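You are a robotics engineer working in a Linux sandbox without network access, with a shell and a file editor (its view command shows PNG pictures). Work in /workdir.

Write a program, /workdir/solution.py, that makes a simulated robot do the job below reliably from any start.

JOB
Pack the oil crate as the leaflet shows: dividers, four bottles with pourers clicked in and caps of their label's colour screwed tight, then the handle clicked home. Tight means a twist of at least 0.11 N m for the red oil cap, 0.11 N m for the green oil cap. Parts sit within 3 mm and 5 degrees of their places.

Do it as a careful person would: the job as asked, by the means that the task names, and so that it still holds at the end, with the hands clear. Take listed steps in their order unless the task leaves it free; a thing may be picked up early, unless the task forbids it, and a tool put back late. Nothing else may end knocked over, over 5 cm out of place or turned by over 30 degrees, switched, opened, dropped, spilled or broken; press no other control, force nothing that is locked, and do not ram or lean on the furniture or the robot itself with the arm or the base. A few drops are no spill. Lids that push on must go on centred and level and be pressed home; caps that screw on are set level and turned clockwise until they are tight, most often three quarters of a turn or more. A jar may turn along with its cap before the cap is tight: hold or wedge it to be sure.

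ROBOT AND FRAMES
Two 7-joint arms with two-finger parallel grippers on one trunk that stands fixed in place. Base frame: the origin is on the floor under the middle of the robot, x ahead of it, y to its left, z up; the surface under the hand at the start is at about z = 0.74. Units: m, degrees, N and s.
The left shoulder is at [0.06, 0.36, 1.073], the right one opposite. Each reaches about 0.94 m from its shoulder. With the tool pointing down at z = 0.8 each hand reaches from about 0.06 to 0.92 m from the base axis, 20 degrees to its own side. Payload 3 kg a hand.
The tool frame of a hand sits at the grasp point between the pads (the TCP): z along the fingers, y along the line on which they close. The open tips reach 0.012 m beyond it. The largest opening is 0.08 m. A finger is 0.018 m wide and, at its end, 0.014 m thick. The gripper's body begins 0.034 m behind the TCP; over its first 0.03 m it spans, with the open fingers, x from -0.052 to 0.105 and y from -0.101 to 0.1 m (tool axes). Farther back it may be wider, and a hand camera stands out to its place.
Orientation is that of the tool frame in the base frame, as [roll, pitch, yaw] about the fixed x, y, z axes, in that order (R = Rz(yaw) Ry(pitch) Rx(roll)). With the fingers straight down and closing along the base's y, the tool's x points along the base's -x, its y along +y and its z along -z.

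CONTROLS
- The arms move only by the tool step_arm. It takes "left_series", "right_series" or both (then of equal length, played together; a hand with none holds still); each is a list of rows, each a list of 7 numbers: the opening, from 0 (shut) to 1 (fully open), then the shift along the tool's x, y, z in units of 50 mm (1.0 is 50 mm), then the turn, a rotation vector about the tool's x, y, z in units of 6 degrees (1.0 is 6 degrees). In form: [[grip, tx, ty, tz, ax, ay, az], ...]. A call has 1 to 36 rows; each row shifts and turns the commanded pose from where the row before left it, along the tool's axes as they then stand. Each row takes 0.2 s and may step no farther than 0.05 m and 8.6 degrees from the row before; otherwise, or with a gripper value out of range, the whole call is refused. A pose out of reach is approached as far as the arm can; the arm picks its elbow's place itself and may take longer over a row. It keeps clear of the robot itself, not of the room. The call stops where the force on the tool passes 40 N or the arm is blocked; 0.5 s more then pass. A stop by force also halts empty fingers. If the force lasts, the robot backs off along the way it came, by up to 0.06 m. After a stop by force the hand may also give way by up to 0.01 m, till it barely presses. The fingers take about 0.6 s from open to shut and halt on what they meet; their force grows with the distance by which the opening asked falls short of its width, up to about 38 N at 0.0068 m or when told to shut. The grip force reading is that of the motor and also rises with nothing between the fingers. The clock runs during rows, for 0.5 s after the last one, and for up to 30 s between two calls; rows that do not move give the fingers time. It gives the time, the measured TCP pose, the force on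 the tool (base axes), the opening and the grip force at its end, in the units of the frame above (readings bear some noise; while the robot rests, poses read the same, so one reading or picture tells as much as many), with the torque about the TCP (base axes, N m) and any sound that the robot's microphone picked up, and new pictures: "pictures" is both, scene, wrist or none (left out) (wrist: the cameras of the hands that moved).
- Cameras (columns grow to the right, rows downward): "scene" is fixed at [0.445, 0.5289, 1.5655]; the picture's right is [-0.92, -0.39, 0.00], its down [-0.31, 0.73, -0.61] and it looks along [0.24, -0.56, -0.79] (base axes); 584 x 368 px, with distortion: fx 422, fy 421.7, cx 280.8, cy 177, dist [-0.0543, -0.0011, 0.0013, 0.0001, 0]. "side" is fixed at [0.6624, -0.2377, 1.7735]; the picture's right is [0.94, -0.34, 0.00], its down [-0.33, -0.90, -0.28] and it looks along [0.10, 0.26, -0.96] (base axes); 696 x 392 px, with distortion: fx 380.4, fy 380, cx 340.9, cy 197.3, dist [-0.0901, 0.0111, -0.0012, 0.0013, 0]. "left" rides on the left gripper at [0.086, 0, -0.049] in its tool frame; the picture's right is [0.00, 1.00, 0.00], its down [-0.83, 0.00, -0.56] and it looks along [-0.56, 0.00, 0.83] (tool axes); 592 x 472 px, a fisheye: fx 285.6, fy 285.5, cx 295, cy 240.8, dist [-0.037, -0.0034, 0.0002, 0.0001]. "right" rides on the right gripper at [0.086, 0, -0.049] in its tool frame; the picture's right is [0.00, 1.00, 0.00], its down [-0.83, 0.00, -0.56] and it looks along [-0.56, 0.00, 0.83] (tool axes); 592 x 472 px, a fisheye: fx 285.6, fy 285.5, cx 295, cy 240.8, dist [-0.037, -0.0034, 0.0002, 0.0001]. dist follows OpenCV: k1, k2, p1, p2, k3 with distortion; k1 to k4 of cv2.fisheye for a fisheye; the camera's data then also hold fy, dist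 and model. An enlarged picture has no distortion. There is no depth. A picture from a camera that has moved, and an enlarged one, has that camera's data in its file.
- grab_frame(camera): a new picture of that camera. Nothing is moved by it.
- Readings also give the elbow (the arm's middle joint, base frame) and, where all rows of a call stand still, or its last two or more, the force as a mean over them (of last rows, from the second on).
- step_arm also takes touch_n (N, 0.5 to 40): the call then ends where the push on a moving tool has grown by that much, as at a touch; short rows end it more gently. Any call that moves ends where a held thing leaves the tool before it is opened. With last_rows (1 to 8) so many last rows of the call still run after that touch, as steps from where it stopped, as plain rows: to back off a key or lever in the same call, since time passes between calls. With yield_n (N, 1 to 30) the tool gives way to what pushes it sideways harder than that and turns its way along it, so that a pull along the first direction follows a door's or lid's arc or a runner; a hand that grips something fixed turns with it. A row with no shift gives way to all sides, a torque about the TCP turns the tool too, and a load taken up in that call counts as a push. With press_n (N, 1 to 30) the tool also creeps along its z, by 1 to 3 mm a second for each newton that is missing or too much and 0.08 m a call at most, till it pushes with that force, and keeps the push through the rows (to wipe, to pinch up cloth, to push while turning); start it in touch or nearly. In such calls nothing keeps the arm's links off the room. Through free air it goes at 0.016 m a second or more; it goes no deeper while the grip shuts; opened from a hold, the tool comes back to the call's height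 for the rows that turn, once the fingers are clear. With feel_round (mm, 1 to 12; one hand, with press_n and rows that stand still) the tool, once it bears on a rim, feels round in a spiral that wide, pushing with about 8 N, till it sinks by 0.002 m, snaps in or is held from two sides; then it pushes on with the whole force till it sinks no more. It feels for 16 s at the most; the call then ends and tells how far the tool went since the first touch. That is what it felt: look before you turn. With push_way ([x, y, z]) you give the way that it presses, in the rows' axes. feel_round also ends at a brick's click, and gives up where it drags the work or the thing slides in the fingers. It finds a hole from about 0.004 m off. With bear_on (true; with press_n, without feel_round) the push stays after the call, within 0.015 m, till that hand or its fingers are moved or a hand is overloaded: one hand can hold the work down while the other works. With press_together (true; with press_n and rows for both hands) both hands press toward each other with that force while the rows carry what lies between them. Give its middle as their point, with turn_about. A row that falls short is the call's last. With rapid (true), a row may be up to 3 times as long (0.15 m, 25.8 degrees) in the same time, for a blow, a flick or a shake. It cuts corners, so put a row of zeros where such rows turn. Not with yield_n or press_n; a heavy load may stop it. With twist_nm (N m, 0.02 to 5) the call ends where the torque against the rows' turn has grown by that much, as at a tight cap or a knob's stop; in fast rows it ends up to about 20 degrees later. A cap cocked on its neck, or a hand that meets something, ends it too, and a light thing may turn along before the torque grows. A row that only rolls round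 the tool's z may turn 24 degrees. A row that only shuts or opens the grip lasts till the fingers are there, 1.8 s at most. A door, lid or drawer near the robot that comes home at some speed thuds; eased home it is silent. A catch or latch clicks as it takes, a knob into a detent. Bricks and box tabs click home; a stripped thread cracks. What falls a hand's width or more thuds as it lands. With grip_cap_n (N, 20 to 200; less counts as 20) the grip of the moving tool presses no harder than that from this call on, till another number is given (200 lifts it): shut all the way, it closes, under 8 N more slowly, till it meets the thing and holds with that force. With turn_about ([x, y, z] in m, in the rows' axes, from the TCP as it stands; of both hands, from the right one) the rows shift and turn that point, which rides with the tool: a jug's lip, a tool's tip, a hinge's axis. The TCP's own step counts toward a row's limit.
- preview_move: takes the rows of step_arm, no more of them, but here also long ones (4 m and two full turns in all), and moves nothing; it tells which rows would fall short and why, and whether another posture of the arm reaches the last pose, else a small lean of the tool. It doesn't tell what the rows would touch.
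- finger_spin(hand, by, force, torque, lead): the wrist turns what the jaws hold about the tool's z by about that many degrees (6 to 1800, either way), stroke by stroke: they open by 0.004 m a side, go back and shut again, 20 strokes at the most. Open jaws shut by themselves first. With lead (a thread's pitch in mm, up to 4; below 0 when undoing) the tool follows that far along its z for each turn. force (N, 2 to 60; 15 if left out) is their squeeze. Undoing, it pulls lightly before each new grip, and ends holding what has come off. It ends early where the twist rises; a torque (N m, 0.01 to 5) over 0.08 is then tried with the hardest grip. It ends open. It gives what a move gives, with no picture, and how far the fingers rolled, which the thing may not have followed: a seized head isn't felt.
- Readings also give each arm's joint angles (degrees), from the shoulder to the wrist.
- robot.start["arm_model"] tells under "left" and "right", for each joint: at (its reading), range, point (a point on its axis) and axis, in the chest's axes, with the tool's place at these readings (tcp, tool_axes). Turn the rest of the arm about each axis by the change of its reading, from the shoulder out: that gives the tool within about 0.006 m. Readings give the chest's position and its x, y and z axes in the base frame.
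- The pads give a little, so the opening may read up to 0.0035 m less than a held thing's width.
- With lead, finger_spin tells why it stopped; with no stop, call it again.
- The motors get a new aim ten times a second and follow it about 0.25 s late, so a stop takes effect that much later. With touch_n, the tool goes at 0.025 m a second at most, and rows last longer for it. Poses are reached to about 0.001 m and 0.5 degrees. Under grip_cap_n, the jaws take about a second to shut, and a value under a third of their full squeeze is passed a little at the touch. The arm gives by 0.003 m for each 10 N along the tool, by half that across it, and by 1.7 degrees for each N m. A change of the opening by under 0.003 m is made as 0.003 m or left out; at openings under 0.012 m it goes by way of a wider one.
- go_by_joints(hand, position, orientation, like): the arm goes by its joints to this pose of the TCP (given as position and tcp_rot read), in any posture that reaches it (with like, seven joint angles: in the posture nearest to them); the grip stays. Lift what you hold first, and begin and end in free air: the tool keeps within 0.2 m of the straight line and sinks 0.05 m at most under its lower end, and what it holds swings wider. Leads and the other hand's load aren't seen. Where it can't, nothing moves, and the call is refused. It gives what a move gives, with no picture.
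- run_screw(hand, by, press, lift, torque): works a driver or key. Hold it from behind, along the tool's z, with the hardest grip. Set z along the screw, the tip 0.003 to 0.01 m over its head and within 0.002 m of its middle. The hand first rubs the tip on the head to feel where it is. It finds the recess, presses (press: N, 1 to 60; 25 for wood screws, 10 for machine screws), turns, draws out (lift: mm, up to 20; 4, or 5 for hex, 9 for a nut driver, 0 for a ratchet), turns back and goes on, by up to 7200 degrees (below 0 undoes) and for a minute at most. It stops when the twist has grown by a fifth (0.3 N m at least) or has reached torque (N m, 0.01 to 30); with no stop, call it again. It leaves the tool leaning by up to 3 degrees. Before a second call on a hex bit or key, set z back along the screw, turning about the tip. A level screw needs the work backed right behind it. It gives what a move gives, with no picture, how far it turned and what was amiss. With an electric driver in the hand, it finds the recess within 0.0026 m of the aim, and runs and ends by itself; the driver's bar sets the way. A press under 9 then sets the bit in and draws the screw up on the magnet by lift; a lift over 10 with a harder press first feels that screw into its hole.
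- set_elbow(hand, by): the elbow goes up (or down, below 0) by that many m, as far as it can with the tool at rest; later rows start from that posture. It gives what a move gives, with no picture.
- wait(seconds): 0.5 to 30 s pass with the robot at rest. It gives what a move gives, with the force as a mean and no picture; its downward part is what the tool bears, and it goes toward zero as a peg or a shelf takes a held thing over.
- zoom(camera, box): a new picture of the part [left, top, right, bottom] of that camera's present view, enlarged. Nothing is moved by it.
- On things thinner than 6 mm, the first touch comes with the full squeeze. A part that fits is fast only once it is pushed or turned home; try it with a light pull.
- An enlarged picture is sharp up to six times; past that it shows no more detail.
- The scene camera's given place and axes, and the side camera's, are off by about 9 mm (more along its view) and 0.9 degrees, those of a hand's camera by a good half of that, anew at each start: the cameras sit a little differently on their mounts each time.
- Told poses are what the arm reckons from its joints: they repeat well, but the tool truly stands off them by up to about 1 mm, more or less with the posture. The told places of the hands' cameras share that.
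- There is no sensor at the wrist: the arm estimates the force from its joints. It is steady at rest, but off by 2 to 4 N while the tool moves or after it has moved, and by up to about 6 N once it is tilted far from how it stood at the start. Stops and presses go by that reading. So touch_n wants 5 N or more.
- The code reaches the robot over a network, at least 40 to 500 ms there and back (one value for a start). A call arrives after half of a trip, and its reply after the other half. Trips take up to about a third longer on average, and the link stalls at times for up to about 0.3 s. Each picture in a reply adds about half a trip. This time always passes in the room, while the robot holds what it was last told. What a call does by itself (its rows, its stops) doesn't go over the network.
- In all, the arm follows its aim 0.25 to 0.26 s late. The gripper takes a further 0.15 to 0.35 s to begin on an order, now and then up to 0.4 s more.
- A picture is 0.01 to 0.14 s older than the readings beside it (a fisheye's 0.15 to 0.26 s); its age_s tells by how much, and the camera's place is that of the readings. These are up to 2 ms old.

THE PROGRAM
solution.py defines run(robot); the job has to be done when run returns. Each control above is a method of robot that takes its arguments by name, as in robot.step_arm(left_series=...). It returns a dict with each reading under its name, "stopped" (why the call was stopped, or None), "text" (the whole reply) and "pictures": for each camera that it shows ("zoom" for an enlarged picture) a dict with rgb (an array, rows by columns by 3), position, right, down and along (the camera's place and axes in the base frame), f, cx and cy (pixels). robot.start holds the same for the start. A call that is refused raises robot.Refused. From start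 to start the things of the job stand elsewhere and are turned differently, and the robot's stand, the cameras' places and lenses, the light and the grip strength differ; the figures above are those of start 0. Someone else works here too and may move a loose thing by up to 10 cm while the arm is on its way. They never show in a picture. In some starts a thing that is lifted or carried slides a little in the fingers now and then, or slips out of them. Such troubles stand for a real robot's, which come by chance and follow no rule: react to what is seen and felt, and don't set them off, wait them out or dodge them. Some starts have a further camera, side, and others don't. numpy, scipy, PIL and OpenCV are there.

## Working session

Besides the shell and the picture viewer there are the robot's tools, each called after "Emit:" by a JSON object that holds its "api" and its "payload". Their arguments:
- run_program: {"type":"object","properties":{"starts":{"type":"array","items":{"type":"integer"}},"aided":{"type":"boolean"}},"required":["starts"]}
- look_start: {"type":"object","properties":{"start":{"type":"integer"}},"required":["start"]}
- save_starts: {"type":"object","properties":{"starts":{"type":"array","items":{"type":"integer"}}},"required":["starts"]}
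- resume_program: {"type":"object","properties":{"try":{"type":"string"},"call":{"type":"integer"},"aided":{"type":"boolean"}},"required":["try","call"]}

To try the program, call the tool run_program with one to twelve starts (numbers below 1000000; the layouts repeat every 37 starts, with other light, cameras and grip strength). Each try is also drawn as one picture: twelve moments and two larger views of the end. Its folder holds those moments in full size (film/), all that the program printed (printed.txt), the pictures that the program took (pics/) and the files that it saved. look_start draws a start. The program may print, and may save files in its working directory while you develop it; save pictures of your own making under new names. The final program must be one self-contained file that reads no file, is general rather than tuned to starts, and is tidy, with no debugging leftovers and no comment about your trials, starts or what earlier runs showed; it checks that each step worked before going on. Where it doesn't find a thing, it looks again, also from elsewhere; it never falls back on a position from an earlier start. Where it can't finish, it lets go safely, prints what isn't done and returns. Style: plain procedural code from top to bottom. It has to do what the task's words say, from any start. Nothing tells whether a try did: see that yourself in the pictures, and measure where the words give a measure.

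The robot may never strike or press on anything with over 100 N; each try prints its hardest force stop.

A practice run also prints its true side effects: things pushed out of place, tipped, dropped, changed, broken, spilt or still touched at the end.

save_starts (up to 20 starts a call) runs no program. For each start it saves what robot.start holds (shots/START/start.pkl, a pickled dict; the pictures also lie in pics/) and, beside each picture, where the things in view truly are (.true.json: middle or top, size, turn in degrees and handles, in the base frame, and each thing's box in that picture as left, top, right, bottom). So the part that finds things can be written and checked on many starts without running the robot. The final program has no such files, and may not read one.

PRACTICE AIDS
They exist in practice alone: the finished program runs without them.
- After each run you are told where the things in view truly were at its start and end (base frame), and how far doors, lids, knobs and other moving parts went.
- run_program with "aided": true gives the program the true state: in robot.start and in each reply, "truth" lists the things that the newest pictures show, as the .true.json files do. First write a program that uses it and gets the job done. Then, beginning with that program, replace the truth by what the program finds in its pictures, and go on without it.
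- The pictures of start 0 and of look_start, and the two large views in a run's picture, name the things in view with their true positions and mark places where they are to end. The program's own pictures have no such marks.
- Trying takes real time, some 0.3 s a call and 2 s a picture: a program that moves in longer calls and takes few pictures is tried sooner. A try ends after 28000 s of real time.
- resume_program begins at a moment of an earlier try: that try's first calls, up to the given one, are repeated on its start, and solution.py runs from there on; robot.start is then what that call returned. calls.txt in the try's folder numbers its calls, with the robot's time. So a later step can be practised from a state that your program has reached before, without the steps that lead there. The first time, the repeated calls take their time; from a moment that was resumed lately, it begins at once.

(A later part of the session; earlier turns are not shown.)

```bash
cd /workdir && cat src/c_fit.py src/e_table.py
```

```text
def ramp(values, zero, one):
    return np.clip((values - zero) / (one - zero), 0, 1)


def tint_map(view, tint):
    """How much each pixel looks like a material, judged against the wood of the table."""
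    if tint not in view.maps:
        light, red, yellow = np.moveaxis(view.image - world.wood[view.hand], 2, 0)
        pale = ramp(red, -0.05, -0.1) * ramp(red, -0.3, -0.22) * ramp(yellow, -0.07, -0.13)
        if tint == "red":
            likeness = ramp(red, 0.2, 0.4) * ramp(yellow - 0.3 * red, -0.14, -0.24)
        elif tint == "green":
            likeness = ramp(red, -0.2, -0.36)
        elif tint == "white":
            likeness = pale * (0.6 + 0.4 * ramp(light, -0.5, -0.2))
        elif tint == "pine":
            likeness = ramp(red, 0.035, 0.075) * ramp(red, 0.38, 0.3) * ramp(yellow, -0.04, 0.02) * ramp(yellow, 0.34, 0.26)
        elif tint == "walnut":
            likeness = ramp(red + 0.4 * yellow, 0.03, 0.08) * ramp(red, 0.42, 0.32) * ramp(light, 0.0, -0.2) * ramp(yellow, 0.34, 0.26)
        elif tint == "brass":
            likeness = ramp(yellow - red, 0.05, 0.16) * ramp(red, -0.2, -0.12)
        elif tint == "glass":
            likeness = ramp(red, -0.02, -0.06) * ramp(red, -0.26, -0.18) * ramp(yellow, -0.1, -0.04) * ramp(light, -0.9, -0.6)
        elif tint == "table":
            likeness = ramp(abs(red), 0.1, 0.06) * ramp(abs(yellow - 0.01), 0.12, 0.07) * ramp(light, -0.6, -0.4)
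        elif tint == "tray":
            likeness = ramp(light, -0.2, -0.35) * ramp(yellow, -0.08, -0.14)
        elif tint == "bright":
            likeness = light + 2 * yellow
        else:
            likeness = np.ones_like(light)
        view.maps[tint] = likeness.astype(np.float32)
    return view.maps[tint]


# ---------------------------------------------------------------- fitting edges

def pose_in(thing, view):
    """Where a thing was when the picture was taken: a held one rides with its tool."""
    return view.tool @ thing.grip if thing.holder == view.hand else thing.pose


def in_sight(view, points, apart_from):
    """Which points are in the picture and behind neither the hand nor a known thing."""
    eye = camera_of(view)[:3, 3]
    seen = in_picture(view, project(view, points)) & ~behind_hand(view, points)
    for other in world.things:
        if other is not apart_from and seen.any():
            back = inverse(pose_in(other, view))
            own_eye, own_points = apply(back, eye), apply(back, points)
            near = seen & hidden(own_eye, own_points, [SHAPES[other.kind].hull])
            if near.any():
                seen[near] = ~hidden(own_eye, own_points[near], SHAPES[other.kind].solids)
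    return seen


def outline(view, thing, pose, limit=400):
    """Samples of the edges that the thing would show at this pose, in its own axes."""
    model = SHAPES[thing.kind]
    eye = apply(inverse(pose), camera_of(view)[:3, 3])
    first, second = [((eye - model.points) * face).sum(1) > 0 for face in model.faces]
    keep = np.flatnonzero(np.where(model.smooth, first != second, first | second))
    keep = keep[~hidden(eye, model.points[keep], model.solids)]
    keep = keep[in_sight(view, apply(pose, model.points[keep]), thing)]
    keep = keep[np.unique(np.linspace(0, len(keep) - 1, min(limit, len(keep))).astype(int))]
    return SimpleNamespace(view=view, points=model.points[keep], tangents=model.tangents[keep], tints=model.tints[keep],
                           inward=-(model.faces[0] + model.faces[1])[keep], crease=(first & second)[keep])


def trace(edges, pose):
    """Pixel places of edge samples at a pose in the camera's axes, and their normals toward the inside."""
    spots = pixels(edges.view, apply(pose, edges.points))
    along = pixels(edges.view, apply(pose, edges.points + 1e-4 * edges.tangents)) - spots
    inward = pixels(edges.view, apply(pose, edges.points + 1e-4 * edges.inward)) - spots
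    normals = along[:, ::-1] * [1, -1] / (np.linalg.norm(along, axis=1)[:, None] + 1e-12)
    return spots, normals * np.where((normals * inward).sum(1) < 0, -1, 1)[:, None]


def tint_at(edges, spots):
    likeness = np.zeros(spots.shape[:-1], np.float32)
    for tint in set(edges.tints):
        likeness[edges.tints == tint] = sample(tint_map(edges.view, tint), spots[edges.tints == tint])
    return likeness


def contrast(edges, spots, normals, gap):
    """The step across each sample, and how well the colours on its two sides suit the thing."""
    image = edges.view.image
    spots, near, far = [values.astype(np.float32) for values in (spots, gap * normals, np.maximum(gap, 2.5) * normals)]
    step = np.sqrt((sample(image, spots + near) - sample(image, spots - near)) ** 2 @ np.ones(3, np.float32))
    inner, outer = tint_at(edges, spots + far), tint_at(edges, spots - far)
    either = edges.crease[:, None] | (edges.tints == "any")[:, None]
    return step, 0.15 + 0.85 * np.where(either, np.maximum(inner, outer), inner * (1 - 0.4 * outer))


def slopes(all_edges, poses, values, free):
    """How the samples' pixels move with each of the free values."""
    moved = []
    for nudged in [values] + [values + 1e-5 * np.eye(len(values))[k] for k in free]:
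        moved.append(np.vstack([pixels(edges.view, apply(pose, edges.points)) for edges, pose in zip(all_edges, poses(nudged))]))
    rates = (np.stack(moved[1:], -1) - moved[0][..., None]) / 1e-5
    return np.split(rates, np.cumsum([len(edges.points) for edges in all_edges])[:-1])


def search(all_edges, poses, values, ranges):
    """Tries a grid of values within the ranges and returns those under which the edges show best."""
    free = np.flatnonzero(ranges)
    count = {1: 20, 2: 12, 3: 7, 4: 4}[len(free)]
    tries = grid(*[span(ranges[k], ranges[k] / count) for k in free])
    score = np.zeros(len(tries))
    for edges, pose, rates in zip(all_edges, poses(values), slopes(all_edges, poses, values, free)):
        spots, normals = trace(edges, pose)
        stride = np.linalg.norm(np.einsum("nik,ni->nk", rates, normals) * ranges[free] / count, axis=1)
        gap = np.clip(0.7 * stride, 1.3, 8)[:, None, None]
        step, suits = contrast(edges, spots[:, None] + tries @ rates.swapaxes(1, 2), normals[:, None], gap)
        score += ramp(stride, 0, 0.3 * stride.max() + 1e-9) @ (step / (step + 0.15) * suits)
    best = values.copy()
    best[free] += tries[np.argmax(score * (1 - 0.03 * ((tries / ranges[free]) ** 2).sum(1)))]
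    return best


def nearest_edge(edges, pose, window):
    """Offset in pixels to the likeliest edge across each sample, and a weight for it."""
    spots, normals = trace(edges, pose)
    offsets = span(2 * window + 1, 0.5)
    line = spots[:, None] + normals[:, None] * offsets[:, None]
    sideways = normals[:, None, ::-1] * [1, -1]
    step, suits = np.mean([contrast(edges, line + k * sideways, normals[:, None], 1.0) for k in (-1.2, 0, 1.2)], axis=0)
    peak = (step >= np.roll(step, -1, 1)) & (step > np.roll(step, 1, 1))
    peak[:, [0, -1]] = False
    best = np.clip((peak * suits * step / (step + 0.15) * np.exp(-0.5 * (offsets / window) ** 2)).argmax(1), 1, len(offsets) - 2)
    rows = np.arange(len(best))
    before, top, after = step[rows, best - 1], step[rows, best], step[rows, best + 1]
    offset = offsets[best] + peak[rows, best] * 0.25 * (before - after) / np.minimum(before - 2 * top + after, -1e-6)
    return offset, peak[rows, best] * suits[rows, best] * ramp(top, 0.025, 0.1), normals


def settle(all_edges, poses, values, spreads, windows):
    """Robust least squares on the edges; returns the values and the share of the samples that agree."""
    free = np.flatnonzero(spreads)
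    values, start = values.copy(), values[free]
    for window in windows:
        found = [nearest_edge(edges, pose, window) for edges, pose in zip(all_edges, poses(values))]
        offset, weight, normals = [np.concatenate(part) for part in zip(*found)]
        rates = np.einsum("nik,ni->nk", np.vstack(slopes(all_edges, poses, values, free)), normals)
        stiffness, change = 1 / spreads[free] ** 2, np.zeros(len(free))
        for scale in (1, 0.6, 0.4):
            weighted = rates.T * weight / (1 + ((offset - rates @ change) / (window * scale)) ** 2) ** 2
            change = np.linalg.solve(weighted @ rates + np.diag(stiffness), weighted @ offset + stiffness * (start - values[free]))
        values[free] += change
    return values, np.mean(weight * ramp(abs(offset - rates @ change), 2.0, 1.0))


def fit_pose(thing, views, ranges, spreads, pivot=None):
    """Fits a thing to its edges. Ranges and spreads are shifts and turns in the pivot's axes.

    Returns the pose (of a held thing: in the tool's axes), how well it fits, and how many samples told.
    """
    pose = thing.grip if thing.holder else thing.pose
    pivot = frame(apply(pose, SHAPES[thing.kind].middle)) if pivot is None else pivot
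    bases = [pose_in(thing, view) @ inverse(pose) for view in views]
    ranges, spreads = np.array(ranges, float), np.array(spreads, float)
    quality = count = 0
    for scale in (1, 0.25, 0):
        if scale and not ranges.any():
            continue
        seen = [(outline(view, thing, base @ pose, 400 if scale == 0 else 40 + 120 // len(views)), inverse(camera_of(view)) @ base)
                for view, base in zip(views, bases)]
        seen = [(edges, lens) for edges, lens in seen if len(edges.points) > 5]
        if not seen:
            return pose, 0, 0

        def moved(values):
            return pivot @ frame(values[:3], values[3:]) @ inverse(pivot) @ pose

        def poses(values):
            changed = moved(values)
            return [lens @ changed for _, lens in seen]

        all_edges = [edges for edges, _ in seen]
        if scale:
            values = search(all_edges, poses, np.zeros(6), ranges * scale)
        else:
            values, quality = settle(all_edges, poses, np.zeros(6), spreads, (3, 2, 1.5))
            count = sum(len(edges.points) for edges in all_edges)
        pose = moved(values)
    return pose, quality, count


def finger_edges(view, with_palm):
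    half = vec(0, view.width / 2, 0, 0, view.width / 2, 0)
    lines = [(FINGER_EDGES + half) * [1, side, 1, 1, side, 1] for side in (1, -1)] + [PALM_EDGE] * (2 * with_palm)
    starts, ends = np.vstack(lines)[:, :3], np.vstack(lines)[:, 3:]
    points = np.vstack([starts + part * (ends - starts) for part in np.linspace(0, 1, 6)])
    tangents = np.tile((ends - starts) / np.linalg.norm(ends - starts, axis=1)[:, None], (6, 1))
    seen = in_picture(view, pixels(view, apply(inverse(world.mount[view.hand]), points)))
    return SimpleNamespace(view=view, points=points[seen], tangents=tangents[seen], inward=tangents[seen],
                           tints=np.full(seen.sum(), "any"), crease=np.ones(seen.sum(), bool))


def remounted(hand, values):
    """The camera's mount after a shift, and a turn about the grasp point."""
    return frame(values[:3], values[3:6]) @ world.mount[hand]


def calibrate_on_fingers(hand, views):
    for ranges in (vec(0.018, 0.014, 0.024, 0, 0, 0), vec(0.004, 0.004, 0.004, 0, 0, 0), None):
        all_edges = [finger_edges(view, True) for view in views]

        def poses(values):
            return [inverse(remounted(hand, values))] * len(views)

        if ranges is None:
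            values, quality = settle(all_edges, poses, np.zeros(6), vec(0.01, 0.01, 0.01, 0.6, 0.6, 0.6), (3, 2, 1.5, 1.2, 1.2))
        else:
            values = search(all_edges, poses, np.zeros(6), ranges)
        world.mount[hand] = remounted(hand, values)
    return quality


def calibrate_on_crate(hand, views):
    """Trims the mount so that the fingers still fit and all views agree on one place of the crate."""
    crate = world.crate
    on_fingers = [finger_edges(view, False) for view in views]
    on_crate = [edges for edges in (outline(view, crate, crate.pose) for view in views) if len(edges.points) > 30]

    def poses(values):
        back = inverse(remounted(hand, values))
        pose = crate.pose @ frame(values[6:9], (0, 0, values[9]))
        return [back] * len(on_fingers) + [back @ inverse(edges.view.tool) @ pose for edges in on_crate]

    spreads = vec(0.001, 0.001, 0.001, 0.4, 0.4, 0.4, 0.002, 0.002, 0.001, 1)
    values, _ = settle(on_fingers + on_crate, poses, np.zeros(10), spreads, (2.5, 2, 1.5, 1.2, 1.2))
    world.mount[hand] = remounted(hand, values)
    return values


def measure_wood(hand, views):
    """The colour that this hand's camera gives the table."""
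    points = grid(np.arange(0.58, 0.9, 0.01), np.arange(-0.5, 0.45, 0.01), [TABLE])
    colours = np.vstack([sample(view.image, project(view, points))[in_sight(view, points, None)] for view in views])
    light, red, yellow = colours.T
    world.wood[hand] = np.median(colours[(light > np.percentile(light, 40)) & (yellow > 0.12) & (yellow < 0.5) & (abs(red - 0.15) < 0.17)], axis=0)


# ---------------------------------------------------------------- the table and its trays

TRAY_HALF = vec(0.15, 0.125)

# Half sizes and heights of the stands in which some parts come.
STANDS = {"divider": ((0.04, 0.012), 0.017), "handle": ((0.076, 0.018), 0.03)}


def find_trays(views, cells):
    dark = layer(views, cells, "tray", TABLE + 0.008)[0]
    reach = span(0.23, CELL)
    points = grid(reach, reach, [0.0])
    yaws, scores = np.arange(-15, 16, 1.5), []
    for yaw in yaws:
        outside = (abs(apply(upright(0, 0, 0, -yaw), points)[:, :2]) - TRAY_HALF).max(1).reshape(len(reach), -1)
        kernel = (-np.sign(outside) * (abs(outside) < 0.02)).astype(np.float32)
        scores.append(cv2.filter2D(dark, -1, kernel / kernel.clip(0).sum(), borderType=cv2.BORDER_CONSTANT))
    scores, trays = np.array(scores), []
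    for _ in range(2):
        turn, *place = np.unravel_index(scores.argmax(), scores.shape)
        if scores.max() < 0.3:
            break
        trays.append(upright(*cells[tuple(place)][:2], TABLE, yaws[turn]))
        scores[:, np.linalg.norm(cells - cells[tuple(place)], axis=2) < 0.24] = 0
    return trays


def off_tray(points):
    """Level distance from the nearest tray's outline; below zero on a tray."""
    distances = [(abs(apply(inverse(tray), points)[..., :2]) - TRAY_HALF).max(-1) for tray in world.trays]
    return np.min(distances + [np.ones(points.shape[:-1])], axis=0)


def level_at(points):
    return np.where(off_tray(points) < 0, TRAY, TABLE)[()]


def room_at(points):
    """How far the level surface goes on around each point."""
    return sample(world.room, (points[..., 1::-1] - (AREA[1][0], AREA[0][0])) / CELL)


def map_table(views):
    """Maps where there is level room, and what stands in the hands' way besides the parts."""
    cells = cells_of(AREA)
    outside = off_tray(cells)
    xs, ys = cells[..., 0], cells[..., 1]
    across = (ys[0] > ys[outside < 0].min() - 0.14) & (ys[0] < ys[outside < 0].max() + 0.14)
    wood = layer(views, cells, "table", TABLE)[0]
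    profile = np.median((wood + layer(views, cells, "bright", TABLE)[0])[:, across], axis=1)
    front = xs[2:-2, 0][np.argmax((profile[4:] - profile[:-4]) * (abs(xs[2:-2, 0] - xs[outside < 0].min() + 0.08) < 0.075))]

    parts = np.vstack([cloud_of(thing) for thing in world.things])
    near_part = cKDTree(parts[:, :2]).query(cells[..., :2], distance_upper_bound=0.03)[0] < 0.03
    strange = ((wood < 0.3) & (outside > 0.006) & ~near_part & (xs > front)).astype(np.uint8)
    strange = cv2.blur(strange.astype(np.float32), (21, 21)) > 0.5
    heights = np.minimum(0.01 + 1.2 * CELL * np.cumsum(strange, axis=0), 0.22) * strange
    heights[(outside > -0.012) & (outside < 0.002)] = 0.012
    for pose, half, height in world.stands:
        heights[(abs(apply(inverse(pose), cells)[..., :2]) < half).all(-1)] = height

    level = (heights == 0) & (xs > front) & (xs < xs[outside < 0].max()) & across
    world.room = cv2.distanceTransform(np.pad(level, 1).astype(np.uint8), cv2.DIST_L2, 5)[1:-1, 1:-1] * CELL
    world.fixtures = (cells + (TABLE + heights)[..., None] * UP)[::4, ::4][heights[::4, ::4] > 0]
```

```bash
cd /workdir && cat src/d_find.py
```

```text
# ---------------------------------------------------------------- finding things

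CELL = 0.002
AREA = ((0.38, 1.08), (-0.78, 0.62))

# For each kind, the usual ways for it to rest: its turn, the period of its yaw, and (height, tint) of telling cuts through it.
RESTS = {
    "crate": [((0, 0, 0), 180, [(0.057, "pine"), (0.05, "brass")])],
    "red bottle": [((0, 0, 0), 180, [(0.124, "glass"), (0.045, "red")])],
    "green bottle": [((0, 0, 0), 180, [(0.124, "glass"), (0.045, "green")])],
    "handle": [((0, 0, 0), 180, [(0.15, "walnut"), (0.11, "walnut"), (0.06, "walnut")])],
    "divider": [((0, 0, 0), 180, [(0.052, "pine"), (0.035, "pine")]), ((180, 0, 0), 180, [(0.052, "pine"), (0.035, "pine")])],
    "red cap": [((0, 0, 0), 0, [(0.026, "red")]), ((0, 90, 0), 360, [(0.016, "red")])],
    "green cap": [((0, 0, 0), 0, [(0.026, "green")]), ((0, 90, 0), 360, [(0.016, "green")])],
    "pourer": [((0, 0, 0), 0, [(0.0105, "white")]), ((0, 112, 0), 360, [(0.0105, "white")]), ((0, 64, 0), 360, [(0.0105, "white")])],
}
COUNTS = {"crate": 1, "red bottle": 2, "green bottle": 2, "handle": 1, "divider": 2, "red cap": 2, "green cap": 2, "pourer": 4}

# The quality of a fit from which on a thing counts as still there, as newly found, and as needing no better fit.
FAIR_FIT = {"crate": 0.45, "bottle": 0.33, "handle": 0.35, "divider": 0.38, "cap": 0.38, "pourer": 0.4}
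GOOD_FIT = {"crate": 0.45, "bottle": 0.35, "handle": 0.4, "divider": 0.5, "cap": 0.55, "pourer": 0.55}
CLEAR_FIT = {"crate": 0.72, "bottle": 0.45, "handle": 0.55, "divider": 0.65, "cap": 0.7, "pourer": 0.7}


def family(thing):
    return thing.kind.split()[-1]


def middle_of(thing):
    return apply(thing.pose, SHAPES[thing.kind].middle)


def cloud_of(thing):
    return apply(thing.pose, SHAPES[thing.kind].cloud)


def resting(kind, turn):
    """The pose of a kind that rests on z = 0 with this turn, its middle over the origin."""
    pose = frame(turn=turn)
    middle = apply(pose, SHAPES[kind].middle)
    return shifted(pose, (-middle[0], -middle[1], -apply(pose, SHAPES[kind].cloud)[:, 2].min()))


def cells_of(area):
    xs, ys = [np.arange(low, high, CELL) for low, high in area]
    return grid(xs, ys, [0.0]).reshape(len(xs), len(ys), 3)


def layer(views, cells, tint, height):
    """The mean likeness to a tint over the views in a level cut through the room, and the weight of those views."""
    total, weights = np.zeros(cells.shape[:2], np.float32), np.zeros(cells.shape[:2], np.float32)
    coarse = cells[::4, ::4] + height * UP

    def spread_out(values):
        to_fine = np.array([[0.25, 0, 0], [0, 0.25, 0]])
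        return cv2.warpAffine(values.astype(np.float32), to_fine, total.shape[::-1], flags=cv2.INTER_LINEAR | cv2.WARP_INVERSE_MAP,
                              borderMode=cv2.BORDER_REPLICATE)

    for view in views:
        rays = apply(inverse(view.tool), coarse) - world.mount[view.hand][:3, 3]
        spots = project(view, coarse)
        clear = in_picture(view, spots) & (rays[..., 2] > -0.85 * rays[..., 0])
        weight = spread_out(clear / (1 + (np.linalg.norm(rays, axis=-1) / 0.4) ** 4))
        total += weight * cv2.remap(tint_map(view, tint), spread_out(spots), None, cv2.INTER_LINEAR)
        weights += weight
    return total / (weights + 0.1), weights


def stencil(kind, pose, height, tint):
    """A kernel that favours the tint in a cut through the thing, and disfavours it round about."""
    model = SHAPES[kind]
    reach = span(np.linalg.norm(model.high - model.low) / 2 + 0.016, CELL)
    points = apply(inverse(pose), grid(reach, reach, [height]))
    inside, solid = np.zeros(len(points), bool), np.zeros(len(points), bool)
    for part in model.solids:
        within = depth_in(part, points) > 0
        solid |= within
        inside |= within & (part.tint == tint)
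    inside, solid = [mask.reshape(len(reach), -1).astype(np.uint8) for mask in (inside, solid)]
    if kind == "crate":
        solid = cv2.morphologyEx(solid, cv2.MORPH_CLOSE, np.ones((55, 55), np.uint8), borderValue=0)
    distance = cv2.distanceTransform(1 - solid, cv2.DIST_L2, 3) * CELL
    around = (distance > 0.005) & (distance < 0.014)
    return (inside / inside.sum() - 0.8 * around / around.sum()).astype(np.float32)


def guesses(kind, views, area, limit):
    """Likely poses of a kind, grouped by place, best first."""
    cells = cells_of(area)
    maps = []
    for turn, period, cuts in RESTS[kind]:
        rest = resting(kind, turn)
        layers = [(layer(views, cells, tint, TABLE + 0.003 + height)[0], stencil(kind, rest, height, tint)) for height, tint in cuts]
        yaws = np.arange(0, period, 6 if kind in ("crate", "divider", "handle") else 20) if period else [0]
        best, best_yaw = np.full(cells.shape[:2], -1.0), np.zeros(cells.shape[:2])
        for yaw in yaws:
            score = 0
            for likeness, kernel in layers:
                spin = cv2.getRotationMatrix2D(((len(kernel) - 1) / 2,) * 2, float(yaw), 1)
                score = score + np.log(np.maximum(cv2.filter2D(likeness, -1, cv2.warpAffine(kernel, spin, kernel.shape)), 0) + 0.05)
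            score = np.exp(score / len(layers)) - 0.05
            best_yaw[score > best] = yaw
            best = np.maximum(best, score)
        maps.append((rest, best, best_yaw))
    behind_trays = cells[..., 0] > max((tray[0, 3] + TRAY_HALF[0] + 0.01 for tray in world.trays), default=np.inf)
    for _ in range(limit):
        overall = np.max([best for _, best, _ in maps], axis=0)
        top = np.unravel_index((overall * np.where(behind_trays, 0.3, 1)).argmax(), overall.shape)
        if overall[top] < 0.08:
            return
        near = np.linalg.norm(cells - cells[top], axis=2) < (0.03 if kind in ("crate", "handle", "divider") else 0.016)
        poses = []
        for rest, best, best_yaw in maps:
            peak = np.unravel_index((best * near).argmax(), near.shape)
            if best[peak] > 0.6 * overall[top]:
                poses.append(upright(*cells[peak][:2], level_at(cells[peak]), best_yaw[peak]) @ rest)
            best[near] = 0
        yield poses


def is_round(thing):
    return family(thing) in ("cap", "pourer")


def nearest_views(thing, views, count):
    points = cloud_of(thing)[::7]
    merit = [in_sight(view, points, thing).mean() * view.focal[0] / np.linalg.norm(camera_of(view)[:3, 3] - middle_of(thing))
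             for view in views]
    return [views[k] for k in np.argsort(merit)[::-1][:count] if merit[k] > 0.3 * max(merit)]


def fit_resting(thing, views, shift, turn, rise=0.002):
    """Fits a thing that rests on a level surface; returns its pose and the quality of the fit."""
    slant = slant_of(thing.pose)
    turn = 0 if is_round(thing) and slant < 10 else turn
    sway = 6 if thing.kind == "divider" and slant < 20 and not thing.seat else 0
    pivot = upright(*middle_of(thing) - (0.022 * UP if sway else 0), yaw_of(thing.pose))
    pose, quality, count = fit_pose(thing, views, (shift, shift, 0, sway * (len(views) < 3), 0, turn), (0.005, 0.005, rise, sway / 3, 0, turn), pivot)
    return pose, quality * min(1, count / 30)


def is_inside_another(thing):
    core = middle_of(thing) + 0.5 * (cloud_of(thing) - middle_of(thing))
    return any((depth_in(SHAPES[other.kind].hull, apply(inverse(other.pose), core)) > 0).mean() > 0.25 for other in world.things)


def turned_in_place(kind, pose, turn):
    """The pose after a turn about the thing's middle, in its own axes."""
    return pose @ frame(SHAPES[kind].middle, turn) @ frame(-SHAPES[kind].middle)


def look_alikes(kind, pose):
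    """The poses that a guess can't tell from its own."""
    if "bottle" in kind:
        turns = [(0, 0, 45), (0, 0, 90), (0, 0, 135)]
    elif slant_of(pose) > 20:
        turns = [180 * pose[2, :3]]
    else:
        turns = [(180, 0, 0)] * (kind == "pourer")
    return [pose] + [turned_in_place(kind, pose, turn) for turn in turns]


def judge(kind, poses, views):
    """Fits each guess at one place, and returns the best as a thing with the quality of its fit."""
    best, best_quality = None, -1
    for pose in poses:
        thing = Thing(kind, pose)
        if is_inside_another(thing):
            continue
        turn = 8 if kind in ("crate", "divider", "handle") else 25
        thing.pose, quality = fit_resting(thing, nearest_views(thing, views, 4), 0.008, turn)
        quality += 0.04 * (tilt_of(pose) < 10 and is_round(thing))
        if quality > best_quality and not is_inside_another(thing):
            best, best_quality = thing, quality
    return best, best_quality


def resting_fits(views, kind, area, hints):
    """Things of a kind that rest in a usual way, or as hinted, each with the quality of its fit."""
    for pose in hints:
        yield judge(kind, [pose], views)
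    for poses in guesses(kind, views, area, 2 * missing_count(kind) + 5):
        yield judge(kind, [alike for pose in poses for alike in look_alikes(kind, pose)], views)


def unexplained(view, tints):
    """A copy of the view in which the known things speak neither for these tints nor much against them."""
    maps = {tint: tint_map(view, tint).copy() for tint in tints}
    for thing in world.things:
        for solid in SHAPES[thing.kind].solids:
            spots = project(view, apply(pose_in(thing, view), solid.corners))
            for likeness in maps.values():
                cv2.fillConvexPoly(likeness, cv2.convexHull(spots.astype(np.int32)), 0.25)
    return SimpleNamespace(**{**vars(view), "maps": maps})


def likely_places(views, model, area, limit):
    """Places above the table where a patch of the model's main tint stands out, best first."""
    cells, heights = cells_of(area), TABLE + np.arange(0.005, 0.13, 0.01)
    patch = (min(12, int(model.high[2] / 2 / CELL)),) * 2
    layers = [layer(views, cells, model.main_tint, height)[0] for height in heights]
    merit = np.array([cv2.blur(cut, patch) - 0.8 * cv2.blur(cut, (6 * patch[0],) * 2) for cut in layers])
    for _ in range(limit):
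        level, *top = np.unravel_index(merit.argmax(), merit.shape)
        yield cells[tuple(top)] + heights[level] * UP
        merit[:, np.linalg.norm(cells - cells[tuple(top)], axis=2) < 0.06] = -1


def silhouette_scores(model, views, poses, gap):
    """For many poses at once: how well the tints show just inside the model's contours, and not just outside."""
    pick = np.flatnonzero(model.tints != "any")[::len(model.points) // (150 if model.smooth.any() else 60)]
    points, faces = model.points[pick], [face[pick] for face in model.faces]
    outward = gap * sum(faces) / np.linalg.norm(sum(faces), axis=1)[:, None]
    sides = [np.c_[points + side * outward, np.ones(len(points))].astype(np.float32) for side in (-1, 1)]
    scores = []
    for view in views:
        seen = (inverse(camera_of(view)) @ poses)[:, :3].astype(np.float32)
        eyes = -np.einsum("nij,ni->nj", seen[:, :, :3], seen[:, :, 3])
        first, second = [eyes @ face.T > (points * face).sum(1) for face in faces]
        for tint, likeness in view.maps.items():
            rows, columns = np.nonzero((first != second) & (model.tints[pick] == tint))
            spots = [pixels(view, (side @ seen.swapaxes(1, 2))[rows, columns])[:, ::-1] for side in sides]
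            inner, outer = [likeness[tuple(np.rint(spot).astype(int).clip(0, np.array(likeness.shape) - 1).T)] for spot in spots]
            scores.append(np.bincount(rows, inner * (1 - 0.8 * outer), len(poses)) / (np.bincount(rows, minlength=len(poses)) + 1))
    lowest = (poses[:, 2, :3] @ model.cloud[::5].T).min(1) + poses[:, 2, 3]
    return np.mean(scores, axis=0) * ramp(lowest - TABLE, -0.02, -0.003)


def breed_pose(model, views, place):
    """The best pose of a model at a place and its score, bred from random ones by ever smaller changes."""
    dice, count, brood = np.random.default_rng(0), 6000, 20
    points = model.points[model.tints == model.main_tint]
    anchors = points.mean(0) + 0.8 * dice.random((count, 1)) ** 2 * (dice.choice(points, count) - points.mean(0))
    turns = Rotation.from_quat(dice.normal(size=(count, 4)))
    poses = frames(dice.normal(place, 0.008, (count, 3)) - turns.apply(anchors), turns)
    scores = silhouette_scores(model, views, poses, 0.007)
    for kept, spread in zip((200, 120, 80, 60, 40, 30, 20, 20), np.geomspace(1, 0.2, 8)):
        poses = np.repeat(poses[np.argsort(-scores)[:kept]], brood, axis=0)
        changes = spread * dice.normal(size=(len(poses), 6))
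        changes[::brood] = 0
        poses = poses @ frames(model.middle + 0.006 * changes[:, :3], Rotation.from_rotvec(0.2 * changes[:, 3:])) @ frame(-model.middle)
        scores = silhouette_scores(model, views, poses, 0.002 + 0.005 * spread)
        best = scores.reshape(kept, brood).argmax(1) + brood * np.arange(kept)
        poses, scores = poses[best], scores[best]
    return poses[scores.argmax()], scores.max()


def fit_freely(thing, views):
    """Fits a thing that may lie or lean in any way; returns the quality of the fit, less a handicap for that freedom."""
    spin = 0 if is_round(thing) else 1
    for ranges in ((0.005, 0.005, 0.005, 0, 0, 0), (0, 0, 0, 8, 8, 12 * spin), (0,) * 6):
        pivot = thing.pose @ frame(SHAPES[thing.kind].middle)
        thing.pose, quality, count = fit_pose(thing, views, ranges, (0.005, 0.005, 0.005, 5, 5, 5 * spin), pivot)
    return quality * min(1, count / 30) - 0.06


def is_supported(thing):
    """Tells whether a thing lies on the table or on a known thing, and not in the air."""
    points = cloud_of(thing)
    others = cKDTree(np.vstack([cloud_of(other) for other in world.things]))
    return points[:, 2].min() < TABLE + 0.022 or others.query(points)[0].min() < 0.008


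def fallen_fits(views, kind, area):
    """Things of a kind that lie or lean in any way, each with the quality of its fit."""
    model = SHAPES[kind]
    masked = [unexplained(view, set(model.tints) - {"any"}) for view in views]
    bred = [breed_pose(model, nearest_views(Thing(kind, frame(place - model.middle)), masked, 5) or masked, place)
            for place in likely_places(masked, model, area, 8)]
    for pose, _ in sorted(bred, key=lambda both: -both[1])[:3]:
        for alike in look_alikes(kind, pose) if "bottle" in kind else (pose, turned_in_place(kind, pose, (180, 0, 0))):
            thing = Thing(kind, alike)
            yield thing, fit_freely(thing, nearest_views(thing, views, 5)) * is_supported(thing)


def around(place, reach):
    return [(middle - reach, middle + reach) for middle in place[:2]]


def missing_count(kind):
    return COUNTS[kind] - sum(thing.kind == kind for thing in world.things)


def accept(fits, least):
    for thing, quality in sorted(fits, key=lambda fit: -fit[1]):
        if thing and quality > least[family(thing)] and missing_count(thing.kind) and not is_inside_another(thing):
            world.things.append(thing)


def find_missing(views, kind, area=AREA, hints=()):
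    """Looks in the views for the things of a kind that aren't known; adds and returns those found.

    A big part that fits a usual rest only fairly may in truth have fallen, so the better fit decides.
    """
    known, fits = len(world.things), []
    for fit in resting_fits(views, kind, area, hints) if missing_count(kind) else ():
        fits.append(fit)
        accept([fit], CLEAR_FIT)
        if not missing_count(kind):
            break
    if kind.split()[-1] in ("cap", "pourer"):
        accept(fits, GOOD_FIT)
    if missing_count(kind) and kind != "crate":
        fits += fallen_fits(views, kind, area)
    accept(fits, GOOD_FIT)
    return world.things[known:]
```

```bash
cd /workdir && cat src/f_arm.py src/h_look.py
```

```text
# ---------------------------------------------------------------- moving the arms

HOME = {"left": (0.45, 0.45, 1.08), "right": (0.45, -0.45, 1.08)}
SIDE = {"left": 1, "right": -1}
OTHER = {"left": "right", "right": "left"}
FINGERS_DOWN = frame(turn=(0, 180, 0))
FULL_OPENING = 0.08


class Trouble(Exception):
    """A step went wrong; a fresh look at the table may show how to go on."""


def tool_of(hand):
    pose = frame(world.reading[hand + "_position"])
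    pose[:3, :3] = Rotation.from_euler("xyz", world.reading[hand + "_tcp_rot"], degrees=True).as_matrix()
    return pose


def width_of(hand):
    return world.reading[hand + "_gripper_width"]


def held_by(hand):
    return next((thing for thing in world.things if thing.holder == hand), None)


def call(control, **arguments):
    """Uses one of the robot's controls, keeps its readings, and notices when a held thing is gone."""
    reply = getattr(world.robot, control)(**arguments)
    world.reading.update(reply)
    for hand in HANDS:
        moved = hand + "_series" in arguments or arguments.get("hand") == hand
        if moved and (reply["stopped"] or "press_n" in arguments or control == "finger_spin"):
            world.aim[hand] = tool_of(hand)
    for hand in HANDS:
        thing = held_by(hand)
        if thing:
            relocate(thing, tool_of(hand) @ thing.grip)
            if width_of(hand) < 0.5 * world.held_width[hand]:
                thing.holder = None
                if thing is not world.crate:
                    forget(thing)
                raise Trouble(f"the {thing.kind} slipped out of the {hand} hand")
    return reply


def tool_pose(place, yaw, lean=(0, 0, 0)):
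    """At yaw 0 the fingers close along y with the camera toward the robot; lean is a level rotation vector."""
    return frame(place, lean) @ upright(0, 0, 0, yaw) @ FINGERS_DOWN


def middle_yaw(hand, place):
    """The yaw at which the wrist's last joint is in the middle of its range."""
    return bearing(place - SHOULDER[hand]) - 45 * SIDE[hand]


def angles_of(hand, pose):
    lean, middle = turn_between(-UP, pose[:3, 2]), middle_yaw(hand, pose[:3, 3])
    return middle + wrap(yaw_of(frame(turn=-lean) @ pose @ FINGERS_DOWN) - middle), lean


def spare_reach(hand, pose):
    """How much farther from the shoulder the wrist could be."""
    along = pose[:3, 2]
    flange = pose[:3, 3] - 0.207 * along - SHOULDER[hand]
    return 0.719 - np.hypot(flange @ along, np.linalg.norm(np.cross(flange, along)) - 0.088)


def steps_between(hand, start, goal, stride):
    (yaw, lean), (last_yaw, last_lean) = angles_of(hand, start), angles_of(hand, goal)
    way = goal[:3, 3] - start[:3, 3]
    count = int(max(np.linalg.norm(way) / stride, (abs(last_yaw - yaw) + np.linalg.norm(last_lean - lean)) / 8)) + 1
    return [tool_pose(start[:3, 3] + part * way, yaw + part * (last_yaw - yaw), lean + part * (last_lean - lean))
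            for part in np.arange(1, count + 1) / count]


def still(hand, count):
    return [[world.opening[hand] / FULL_OPENING, 0, 0, 0, 0, 0, 0]] * count


def turning(hand, step, count):
    """Rows that each roll the tool by so many degrees, clockwise as it looks along its fingers."""
    return [[world.opening[hand] / FULL_OPENING, 0, 0, 0, 0, 0, step / 6]] * count


def rows_along(hand, poses):
    steps = [inverse(last) @ pose for last, pose in zip([world.aim[hand]] + poses, poses)]
    return [[float(value) for value in (world.opening[hand] / FULL_OPENING, *step[:3, 3] / 0.05, *turn_of(step) / 6)] for step in steps]


def poses_through(hand, goals, stride):
    """Steps that lead from the present aim through the poses, with a pause at each corner."""
    poses = []
    for goal in goals:
        poses += poses[-1:] + steps_between(hand, poses[-1] if poses else world.aim[hand], goal, stride)
    return poses


def rows_through(hand, goals, stride=0.04):
    return rows_along(hand, poses_through(hand, goals, stride))


def play(series, pictures="none", **options):
    """Plays rows for one hand or both; returns the last reply."""
    count = max(map(len, series.values()))
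    for first in range(0, count, 36):
        parts = {hand: (rows + still(hand, count))[:count][first:first + 36] for hand, rows in series.items()}
        for hand, rows in parts.items():
            for row in np.array(rows):
                world.aim[hand] = world.aim[hand] @ frame(0.05 * row[1:4], 6 * row[4:])
        reply = call("step_arm", **{hand + "_series": rows for hand, rows in parts.items()}, **options,
                     pictures=pictures if first + 36 >= count else "none")
        if reply["stopped"] and not options:
            raise Trouble(f"the arm was stopped: {reply['stopped']}")
        if reply["stopped"]:
            break
    return reply


def is_at(hand, goal, place_within, turn_within):
    miss = inverse(tool_of(hand)) @ goal
    return abs(miss[:3, 3]).max() < place_within and abs(turn_of(miss)).max() < turn_within


def move(hand, *goals, stride=0.04, pictures="none"):
    """Moves through the poses and makes sure that the last one is reached.

    Rows are relative, so the aim kept here is drawn halfway toward the reading each time, lest it drift.
    """
    for _ in range(3):
        reply = play({hand: rows_through(hand, goals, stride) + still(hand, 2 * (pictures != "none"))}, pictures)
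        if not goals or is_at(hand, goals[-1], 0.0025, 1.2):
            drift = inverse(world.aim[hand]) @ tool_of(hand)
            world.aim[hand] = world.aim[hand] @ frame(drift[:3, 3] / 2, turn_of(drift) / 2)
            return reply
        world.aim[hand], goals = tool_of(hand), goals[-1:]
    raise Trouble(f"the {hand} arm doesn't reach its aim")


def move_exactly(hand, goal):
    for _ in range(4):
        move(hand, goal)
        if is_at(hand, goal, 0.0006, 0.35):
            break


def can_reach(hand, *goals):
    poses = poses_through(hand, goals, 0.04)
    rows = rows_along(hand, poses[::-(len(poses) // 36 + 1)][::-1])
    return "short" not in world.robot.preview_move(**{hand + "_series": rows})["text"]


def feel(hand, by, force):
    """Moves slowly till something is touched; tells whether it was."""
    return bool(play({hand: rows_through(hand, [shifted(world.aim[hand], by)], 0.004)}, touch_n=force)["stopped"])


def lift(hand, height):
    play({hand: rows_through(hand, [shifted(world.aim[hand], height * UP)], 0.02)})


def is_held_up(hand):
    return tool_of(hand)[2, 3] - world.aim[hand][2, 3] > 0.0016


def wiggle(hand):
    """Slides the tool round in a small level spiral and back to its middle."""
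    spiral = [shifted(world.aim[hand], 0.000125 * k * heading(40 * k)) for k in (*range(4, 25), 12, 0)]
    play({hand: rows_along(hand, spiral)})


def set_opening(hand, opening):
    world.opening[hand] = min(opening, FULL_OPENING)
    play({hand: still(hand, 1)})


def view_from(hand, picture):
    return make_view(hand, picture, world.reading[hand + "_position"], width_of(hand))


def look(hand, *goals):
    """Moves through the poses, if any, and takes a picture at rest."""
    return view_from(hand, move(hand, *goals, pictures="wrist")["pictures"][hand])


def enlarge(view, points):
    """A new, enlarged picture of these points from where the view was taken."""
    spots, size = project(view, points), vec(*view.image.shape[1::-1])
    half = np.clip(np.ptp(spots, axis=0).max() / 2 + 12, 140, 200)
    middle = np.clip((spots.min(0) + spots.max(0)) / 2, half, size - half)
    box = [int(value) for value in (*(middle - half), *(middle + half))]
    return view_from(view.hand, call("zoom", camera=view.hand, box=box)["pictures"]["zoom"])


# ---------------------------------------------------------------- keeping track of things

# Poses of the right hand for looking over the table (x, y, yaw, lean); the left hand mirrors them.
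SURVEY = [(0.66, -0.34, -75, (0, 0, 0)), (0.60, -0.32, 0, (0, 15, 0)), (0.80, -0.32, 0, (0, -12, 0)),
          (0.70, -0.28, 80, (15, 0, 0)), (0.76, -0.32, 170, (0, 0, 0))]

# How far a held thing is searched for, and how far it is likely to be, from where it was: shifts and turns in the tool's axes.
# A held divider is seen only edge-on, which tells too little.
GRIP_RANGES = {"bottle": (0, 0, 0.003, 3, 8, 6), "pourer": (0.003, 0, 0.002, 0, 12, 0), "cap": (0.003, 0, 0, 0, 10, 0),
               "handle": (0.006, 0, 0, 8, 5, 0), "pinch": (0.006, 0, 0.003, 8, 10, 0)}
GRIP_SPREADS = {"bottle": (0.001, 0.0003, 0.001, 1, 2, 3), "pourer": (0.001, 0.0003, 0.001, 1, 3, 0),
                "cap": (0.001, 0.0003, 0.0002, 1, 3, 0), "handle": (0.002, 0.0003, 0.001, 4, 2, 0.5),
                "pinch": (0.003, 0.0005, 0.002, 3, 4, 1)}


def survey(attempt):
    """Pictures of the table from both hands; each further attempt takes them from other places."""
    aside = 0.06 * heading(137 * attempt) * (attempt > 0)
    views = []
    for x, y, yaw, lean in SURVEY:
        goals = {"right": tool_pose(vec(x, y, 1.03) + aside, yaw, lean),
                 "left": tool_pose(vec(x, -0.14 - y, 1.03) + aside, -yaw, vec(*lean) * (-1, 1, 1))}
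        series = {hand: rows_through(hand, [within_reach(hand, goals[hand])], 0.045) + still(hand, 2) for hand in HANDS}
        pictures = play(series, "wrist")["pictures"]
        views += [view_from(hand, pictures[hand]) for hand in HANDS]
    return views


def parent_of(seat):
    return seat.below.part if seat.below else world.crate


def seat_pose(seat):
    return parent_of(seat).pose @ seat.pose


def cloud_in(seat):
    return apply(seat_pose(seat), SHAPES[seat.kind].cloud)


def open_seats():
    """The seats of the present step that still need work."""
    seats = [seat for seat in world.seats if not seat.done]
    return [seat for seat in seats if seat.stage == seats[0].stage]


def relocate(thing, pose):
    """Notes a thing's new pose, and that of all that is packed in it."""
    change = pose @ inverse(thing.pose)
    for other in world.things:
        if other.seat and parent_of(other.seat) is thing:
            relocate(other, change @ other.pose)
    thing.pose = pose


def forget(thing):
    world.things.remove(thing)
    if thing.seat:
        thing.seat.part = None


def put_on_level(thing):
    """Sets the height of a loose thing by the surface on which it rests."""
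    points = cloud_of(thing)
    lowest = points[:, 2].min()
    gap = level_at(points[points[:, 2] < lowest + 0.002].mean(0)) - lowest
    if abs(gap) < (0.008 if is_round(thing) else 0.004):
        relocate(thing, shifted(thing.pose, gap * UP))


def locate(thing, views, shift, turn, rise, least=FAIR_FIT):
    """Measures a resting thing anew close to where it was; tells whether it is there."""
    pose, quality = fit_resting(thing, views, shift, turn, rise)
    if quality < CLEAR_FIT[family(thing)] and not thing.seat:
        pose, quality = max((pose, quality + 0.03), fit_resting(thing, views, 2.5 * shift, 2.5 * turn, rise), key=lambda fit: fit[1])
    if quality > least[family(thing)]:
        relocate(thing, pose)
    return quality > least[family(thing)]


def measure_grip(thing, views, sort=None):
    """Measures how a thing sits in the fingers; tells whether it was seen."""
    ranges, spreads, before = vec(*GRIP_RANGES[sort or family(thing)]), vec(*GRIP_SPREADS[sort or family(thing)]), thing.grip

    def fit_from(slide):
        thing.grip = slide @ before
        grip, quality, count = fit_pose(thing, views, ranges, spreads, np.eye(4))
        return quality * min(1, count / 20), grip

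    quality, grip = fit_from(np.eye(4))
    if quality < max(0.56, CLEAR_FIT[family(thing)]):
        ranges[2], spreads[[0, 2]] = 0.003, 0.002
        asides = [0] if ranges[0] else span(0.005, 0.005)
        slides = [frame((aside, 0, sunk), (0, pitch, 0)) for aside, sunk, pitch in grid(asides, 0.005 + span(0.01, 0.005), span(14, 14))]
        quality, grip = max([(quality + 0.1, grip), *map(fit_from, slides)], key=lambda fit: fit[0])
    thing.grip = grip if quality > 0.45 else before
    thing.pose = tool_of(thing.holder) @ thing.grip
    return quality > 0.45


def calibrate(views):
    """Finds out how the hand cameras sit and see, and finds the crate on the way."""
    own = {hand: [view for view in views if view.hand == hand] for hand in HANDS}
    for hand in HANDS:
        calibrate_on_fingers(hand, own[hand])
        measure_wood(hand, own[hand])
    if find_missing(views, "crate"):
        world.crate = world.things[0]
        for hand in HANDS:
            calibrate_on_crate(hand, own[hand])


def find_crate_again(views, area):
    """Looks for a crate that has been moved, with all that is in it; tells whether it was found."""
    crate, things = world.crate, world.things
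    world.things = [thing for thing in things if thing.holder]
    found = find_missing(views, "crate", area)
    world.things = things
    if found:
        turn = wrap(yaw_of(found[0].pose) - yaw_of(crate.pose), 180)
        relocate(crate, upright(*found[0].pose[:3, 3], yaw_of(crate.pose) + turn))
    return bool(found) and locate(crate, nearest_views(crate, views, 4), 0.004, 3, 0.002)


def make_way_for(hand):
    for other in world.busy - {hand}:
        move(other, *route(other, tool_pose(HOME[other], 0)))
    world.busy = {hand}


def inspect(thing, earlier_views=()):
    """Looks closely, from two sides, at how a thing rests near its place."""
    place = middle_of(thing)
    hand = "left" if place[1] > -0.05 else "right"
    make_way_for(hand)
    world.opening[hand] = FULL_OPENING
    views = []
    for turn in (-50, 50):
        poses = [within_reach(hand, tool_pose(place + rise * UP, middle_yaw(hand, place) + turn)) for rise in np.arange(0.06, 0.25, 0.02)]
        ratings = [rate(hand, pose, FULL_OPENING, obstacles()) for pose in poses]
        pose = next((pose for pose, (cost, blockers) in zip(poses, ratings) if cost < 2 and not blockers), poses[-1])
        views.append(look(hand, *route(hand, pose)))
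    forget(thing)
    known, area = len(world.things), around(place, 0.06 + SHAPES[thing.kind].high[2] / 2)
    if is_round(thing):
        find_missing(views, thing.kind, area)
    else:
        views += earlier_views
        accept([(thing, fit_freely(thing, nearest_views(thing, views, 5))), *fallen_fits(views, thing.kind, area)], GOOD_FIT)
    if len(world.things) == known:
        raise Trouble(f"the {thing.kind} can't be made out")
    put_on_level(world.things[known])


def find_in_seat(seat, views):
    """Looks whether a missing part has dropped into this seat."""
    thing, fits = Thing(seat.kind, None, seat=seat), []
    for height in (0, 0.005, 0.01, 0.015):
        thing.pose = shifted(seat_pose(seat), height * UP)
        fits.append(fit_resting(thing, nearest_views(thing, views, 4), 0.002, 2, 0.003))
    thing.pose, quality = max(fits, key=lambda fit: fit[1])
    if quality > GOOD_FIT[family(thing)]:
        seat.part = thing
        world.things.append(thing)


def tell_dividers_apart(views):
    """Settles which way up the standing dividers are; where their slots hardly show, they are as the open seats want them."""
    dividers = [thing for thing in world.things if thing.kind == "divider" and not thing.seat and slant_of(thing.pose) < 20]
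    wanted = {tilt_of(seat.pose) > 90 for seat in world.seats if seat.kind == "divider" and not seat.part}
    fits = []
    for divider in dividers:
        fits.append([])
        for pose in (divider.pose, turned_in_place("divider", divider.pose, (180, 0, 0))):
            divider.pose = pose
            fits[-1].append(fit_resting(divider, nearest_views(divider, views, 8), 0, 0))

    def merit(choice):
        return sum(quality for _, quality in choice) + 0.05 * len(wanted & {tilt_of(pose) > 90 for pose, _ in choice})

    for divider, (pose, _) in zip(dividers, max(product(*fits), key=merit)):
        divider.pose = pose


def take_stock(views):
    """Brings the list of things up to date; returns the kinds that are still missing."""
    world.trays = find_trays(views, cells_of(AREA)) or world.trays
    if not locate(world.crate, nearest_views(world.crate, views, 4), 0.008, 8, 0.002) and not find_crate_again(views, AREA):
        return ["crate"]
    unsure = []
    for thing in world.things:
        if thing is not world.crate and not (thing.seat and thing.seat.done):
            if not locate(thing, nearest_views(thing, views, 4), 0.008, 8, 0.002, FAIR_FIT if thing.seat else CLEAR_FIT):
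                unsure.append(thing)
    for thing in unsure:
        forget(thing)
    for seat in open_seats():
        if not seat.part and missing_count(seat.kind):
            find_in_seat(seat, views)
    for kind in COUNTS:
        find_missing(views, kind, hints=[thing.pose for thing in unsure if thing.kind == kind])
    tell_dividers_apart(views)
    for thing in world.things:
        if not thing.seat:
            put_on_level(thing)
    return [kind for kind in COUNTS if missing_count(kind)]


def look_over_table():
    for hand in HANDS:
        world.opening[hand] = FULL_OPENING
        lift(hand, max(0, 1.03 - tool_of(hand)[2, 3]))
    world.busy = set(HANDS)
    for attempt in range(4):
        views = survey(attempt)
        if not world.crate:
            calibrate(views)
        missing = take_stock(views) if world.crate else ["crate"]
        if not missing:
            break
    else:
        raise Trouble("can't find: " + ", ".join(missing))
    if not world.stands:
        world.stands = [(thing.pose.copy(), *STANDS[thing.kind]) for thing in world.things if thing.kind in STANDS]
    map_table(views)
    for thing in list(world.things):
        if not thing.seat and (is_toppled(thing) or slant_of(thing.pose) > (12 if thing.kind == "divider" else 0.1) and not is_round(thing)):
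            inspect(thing, views)
```

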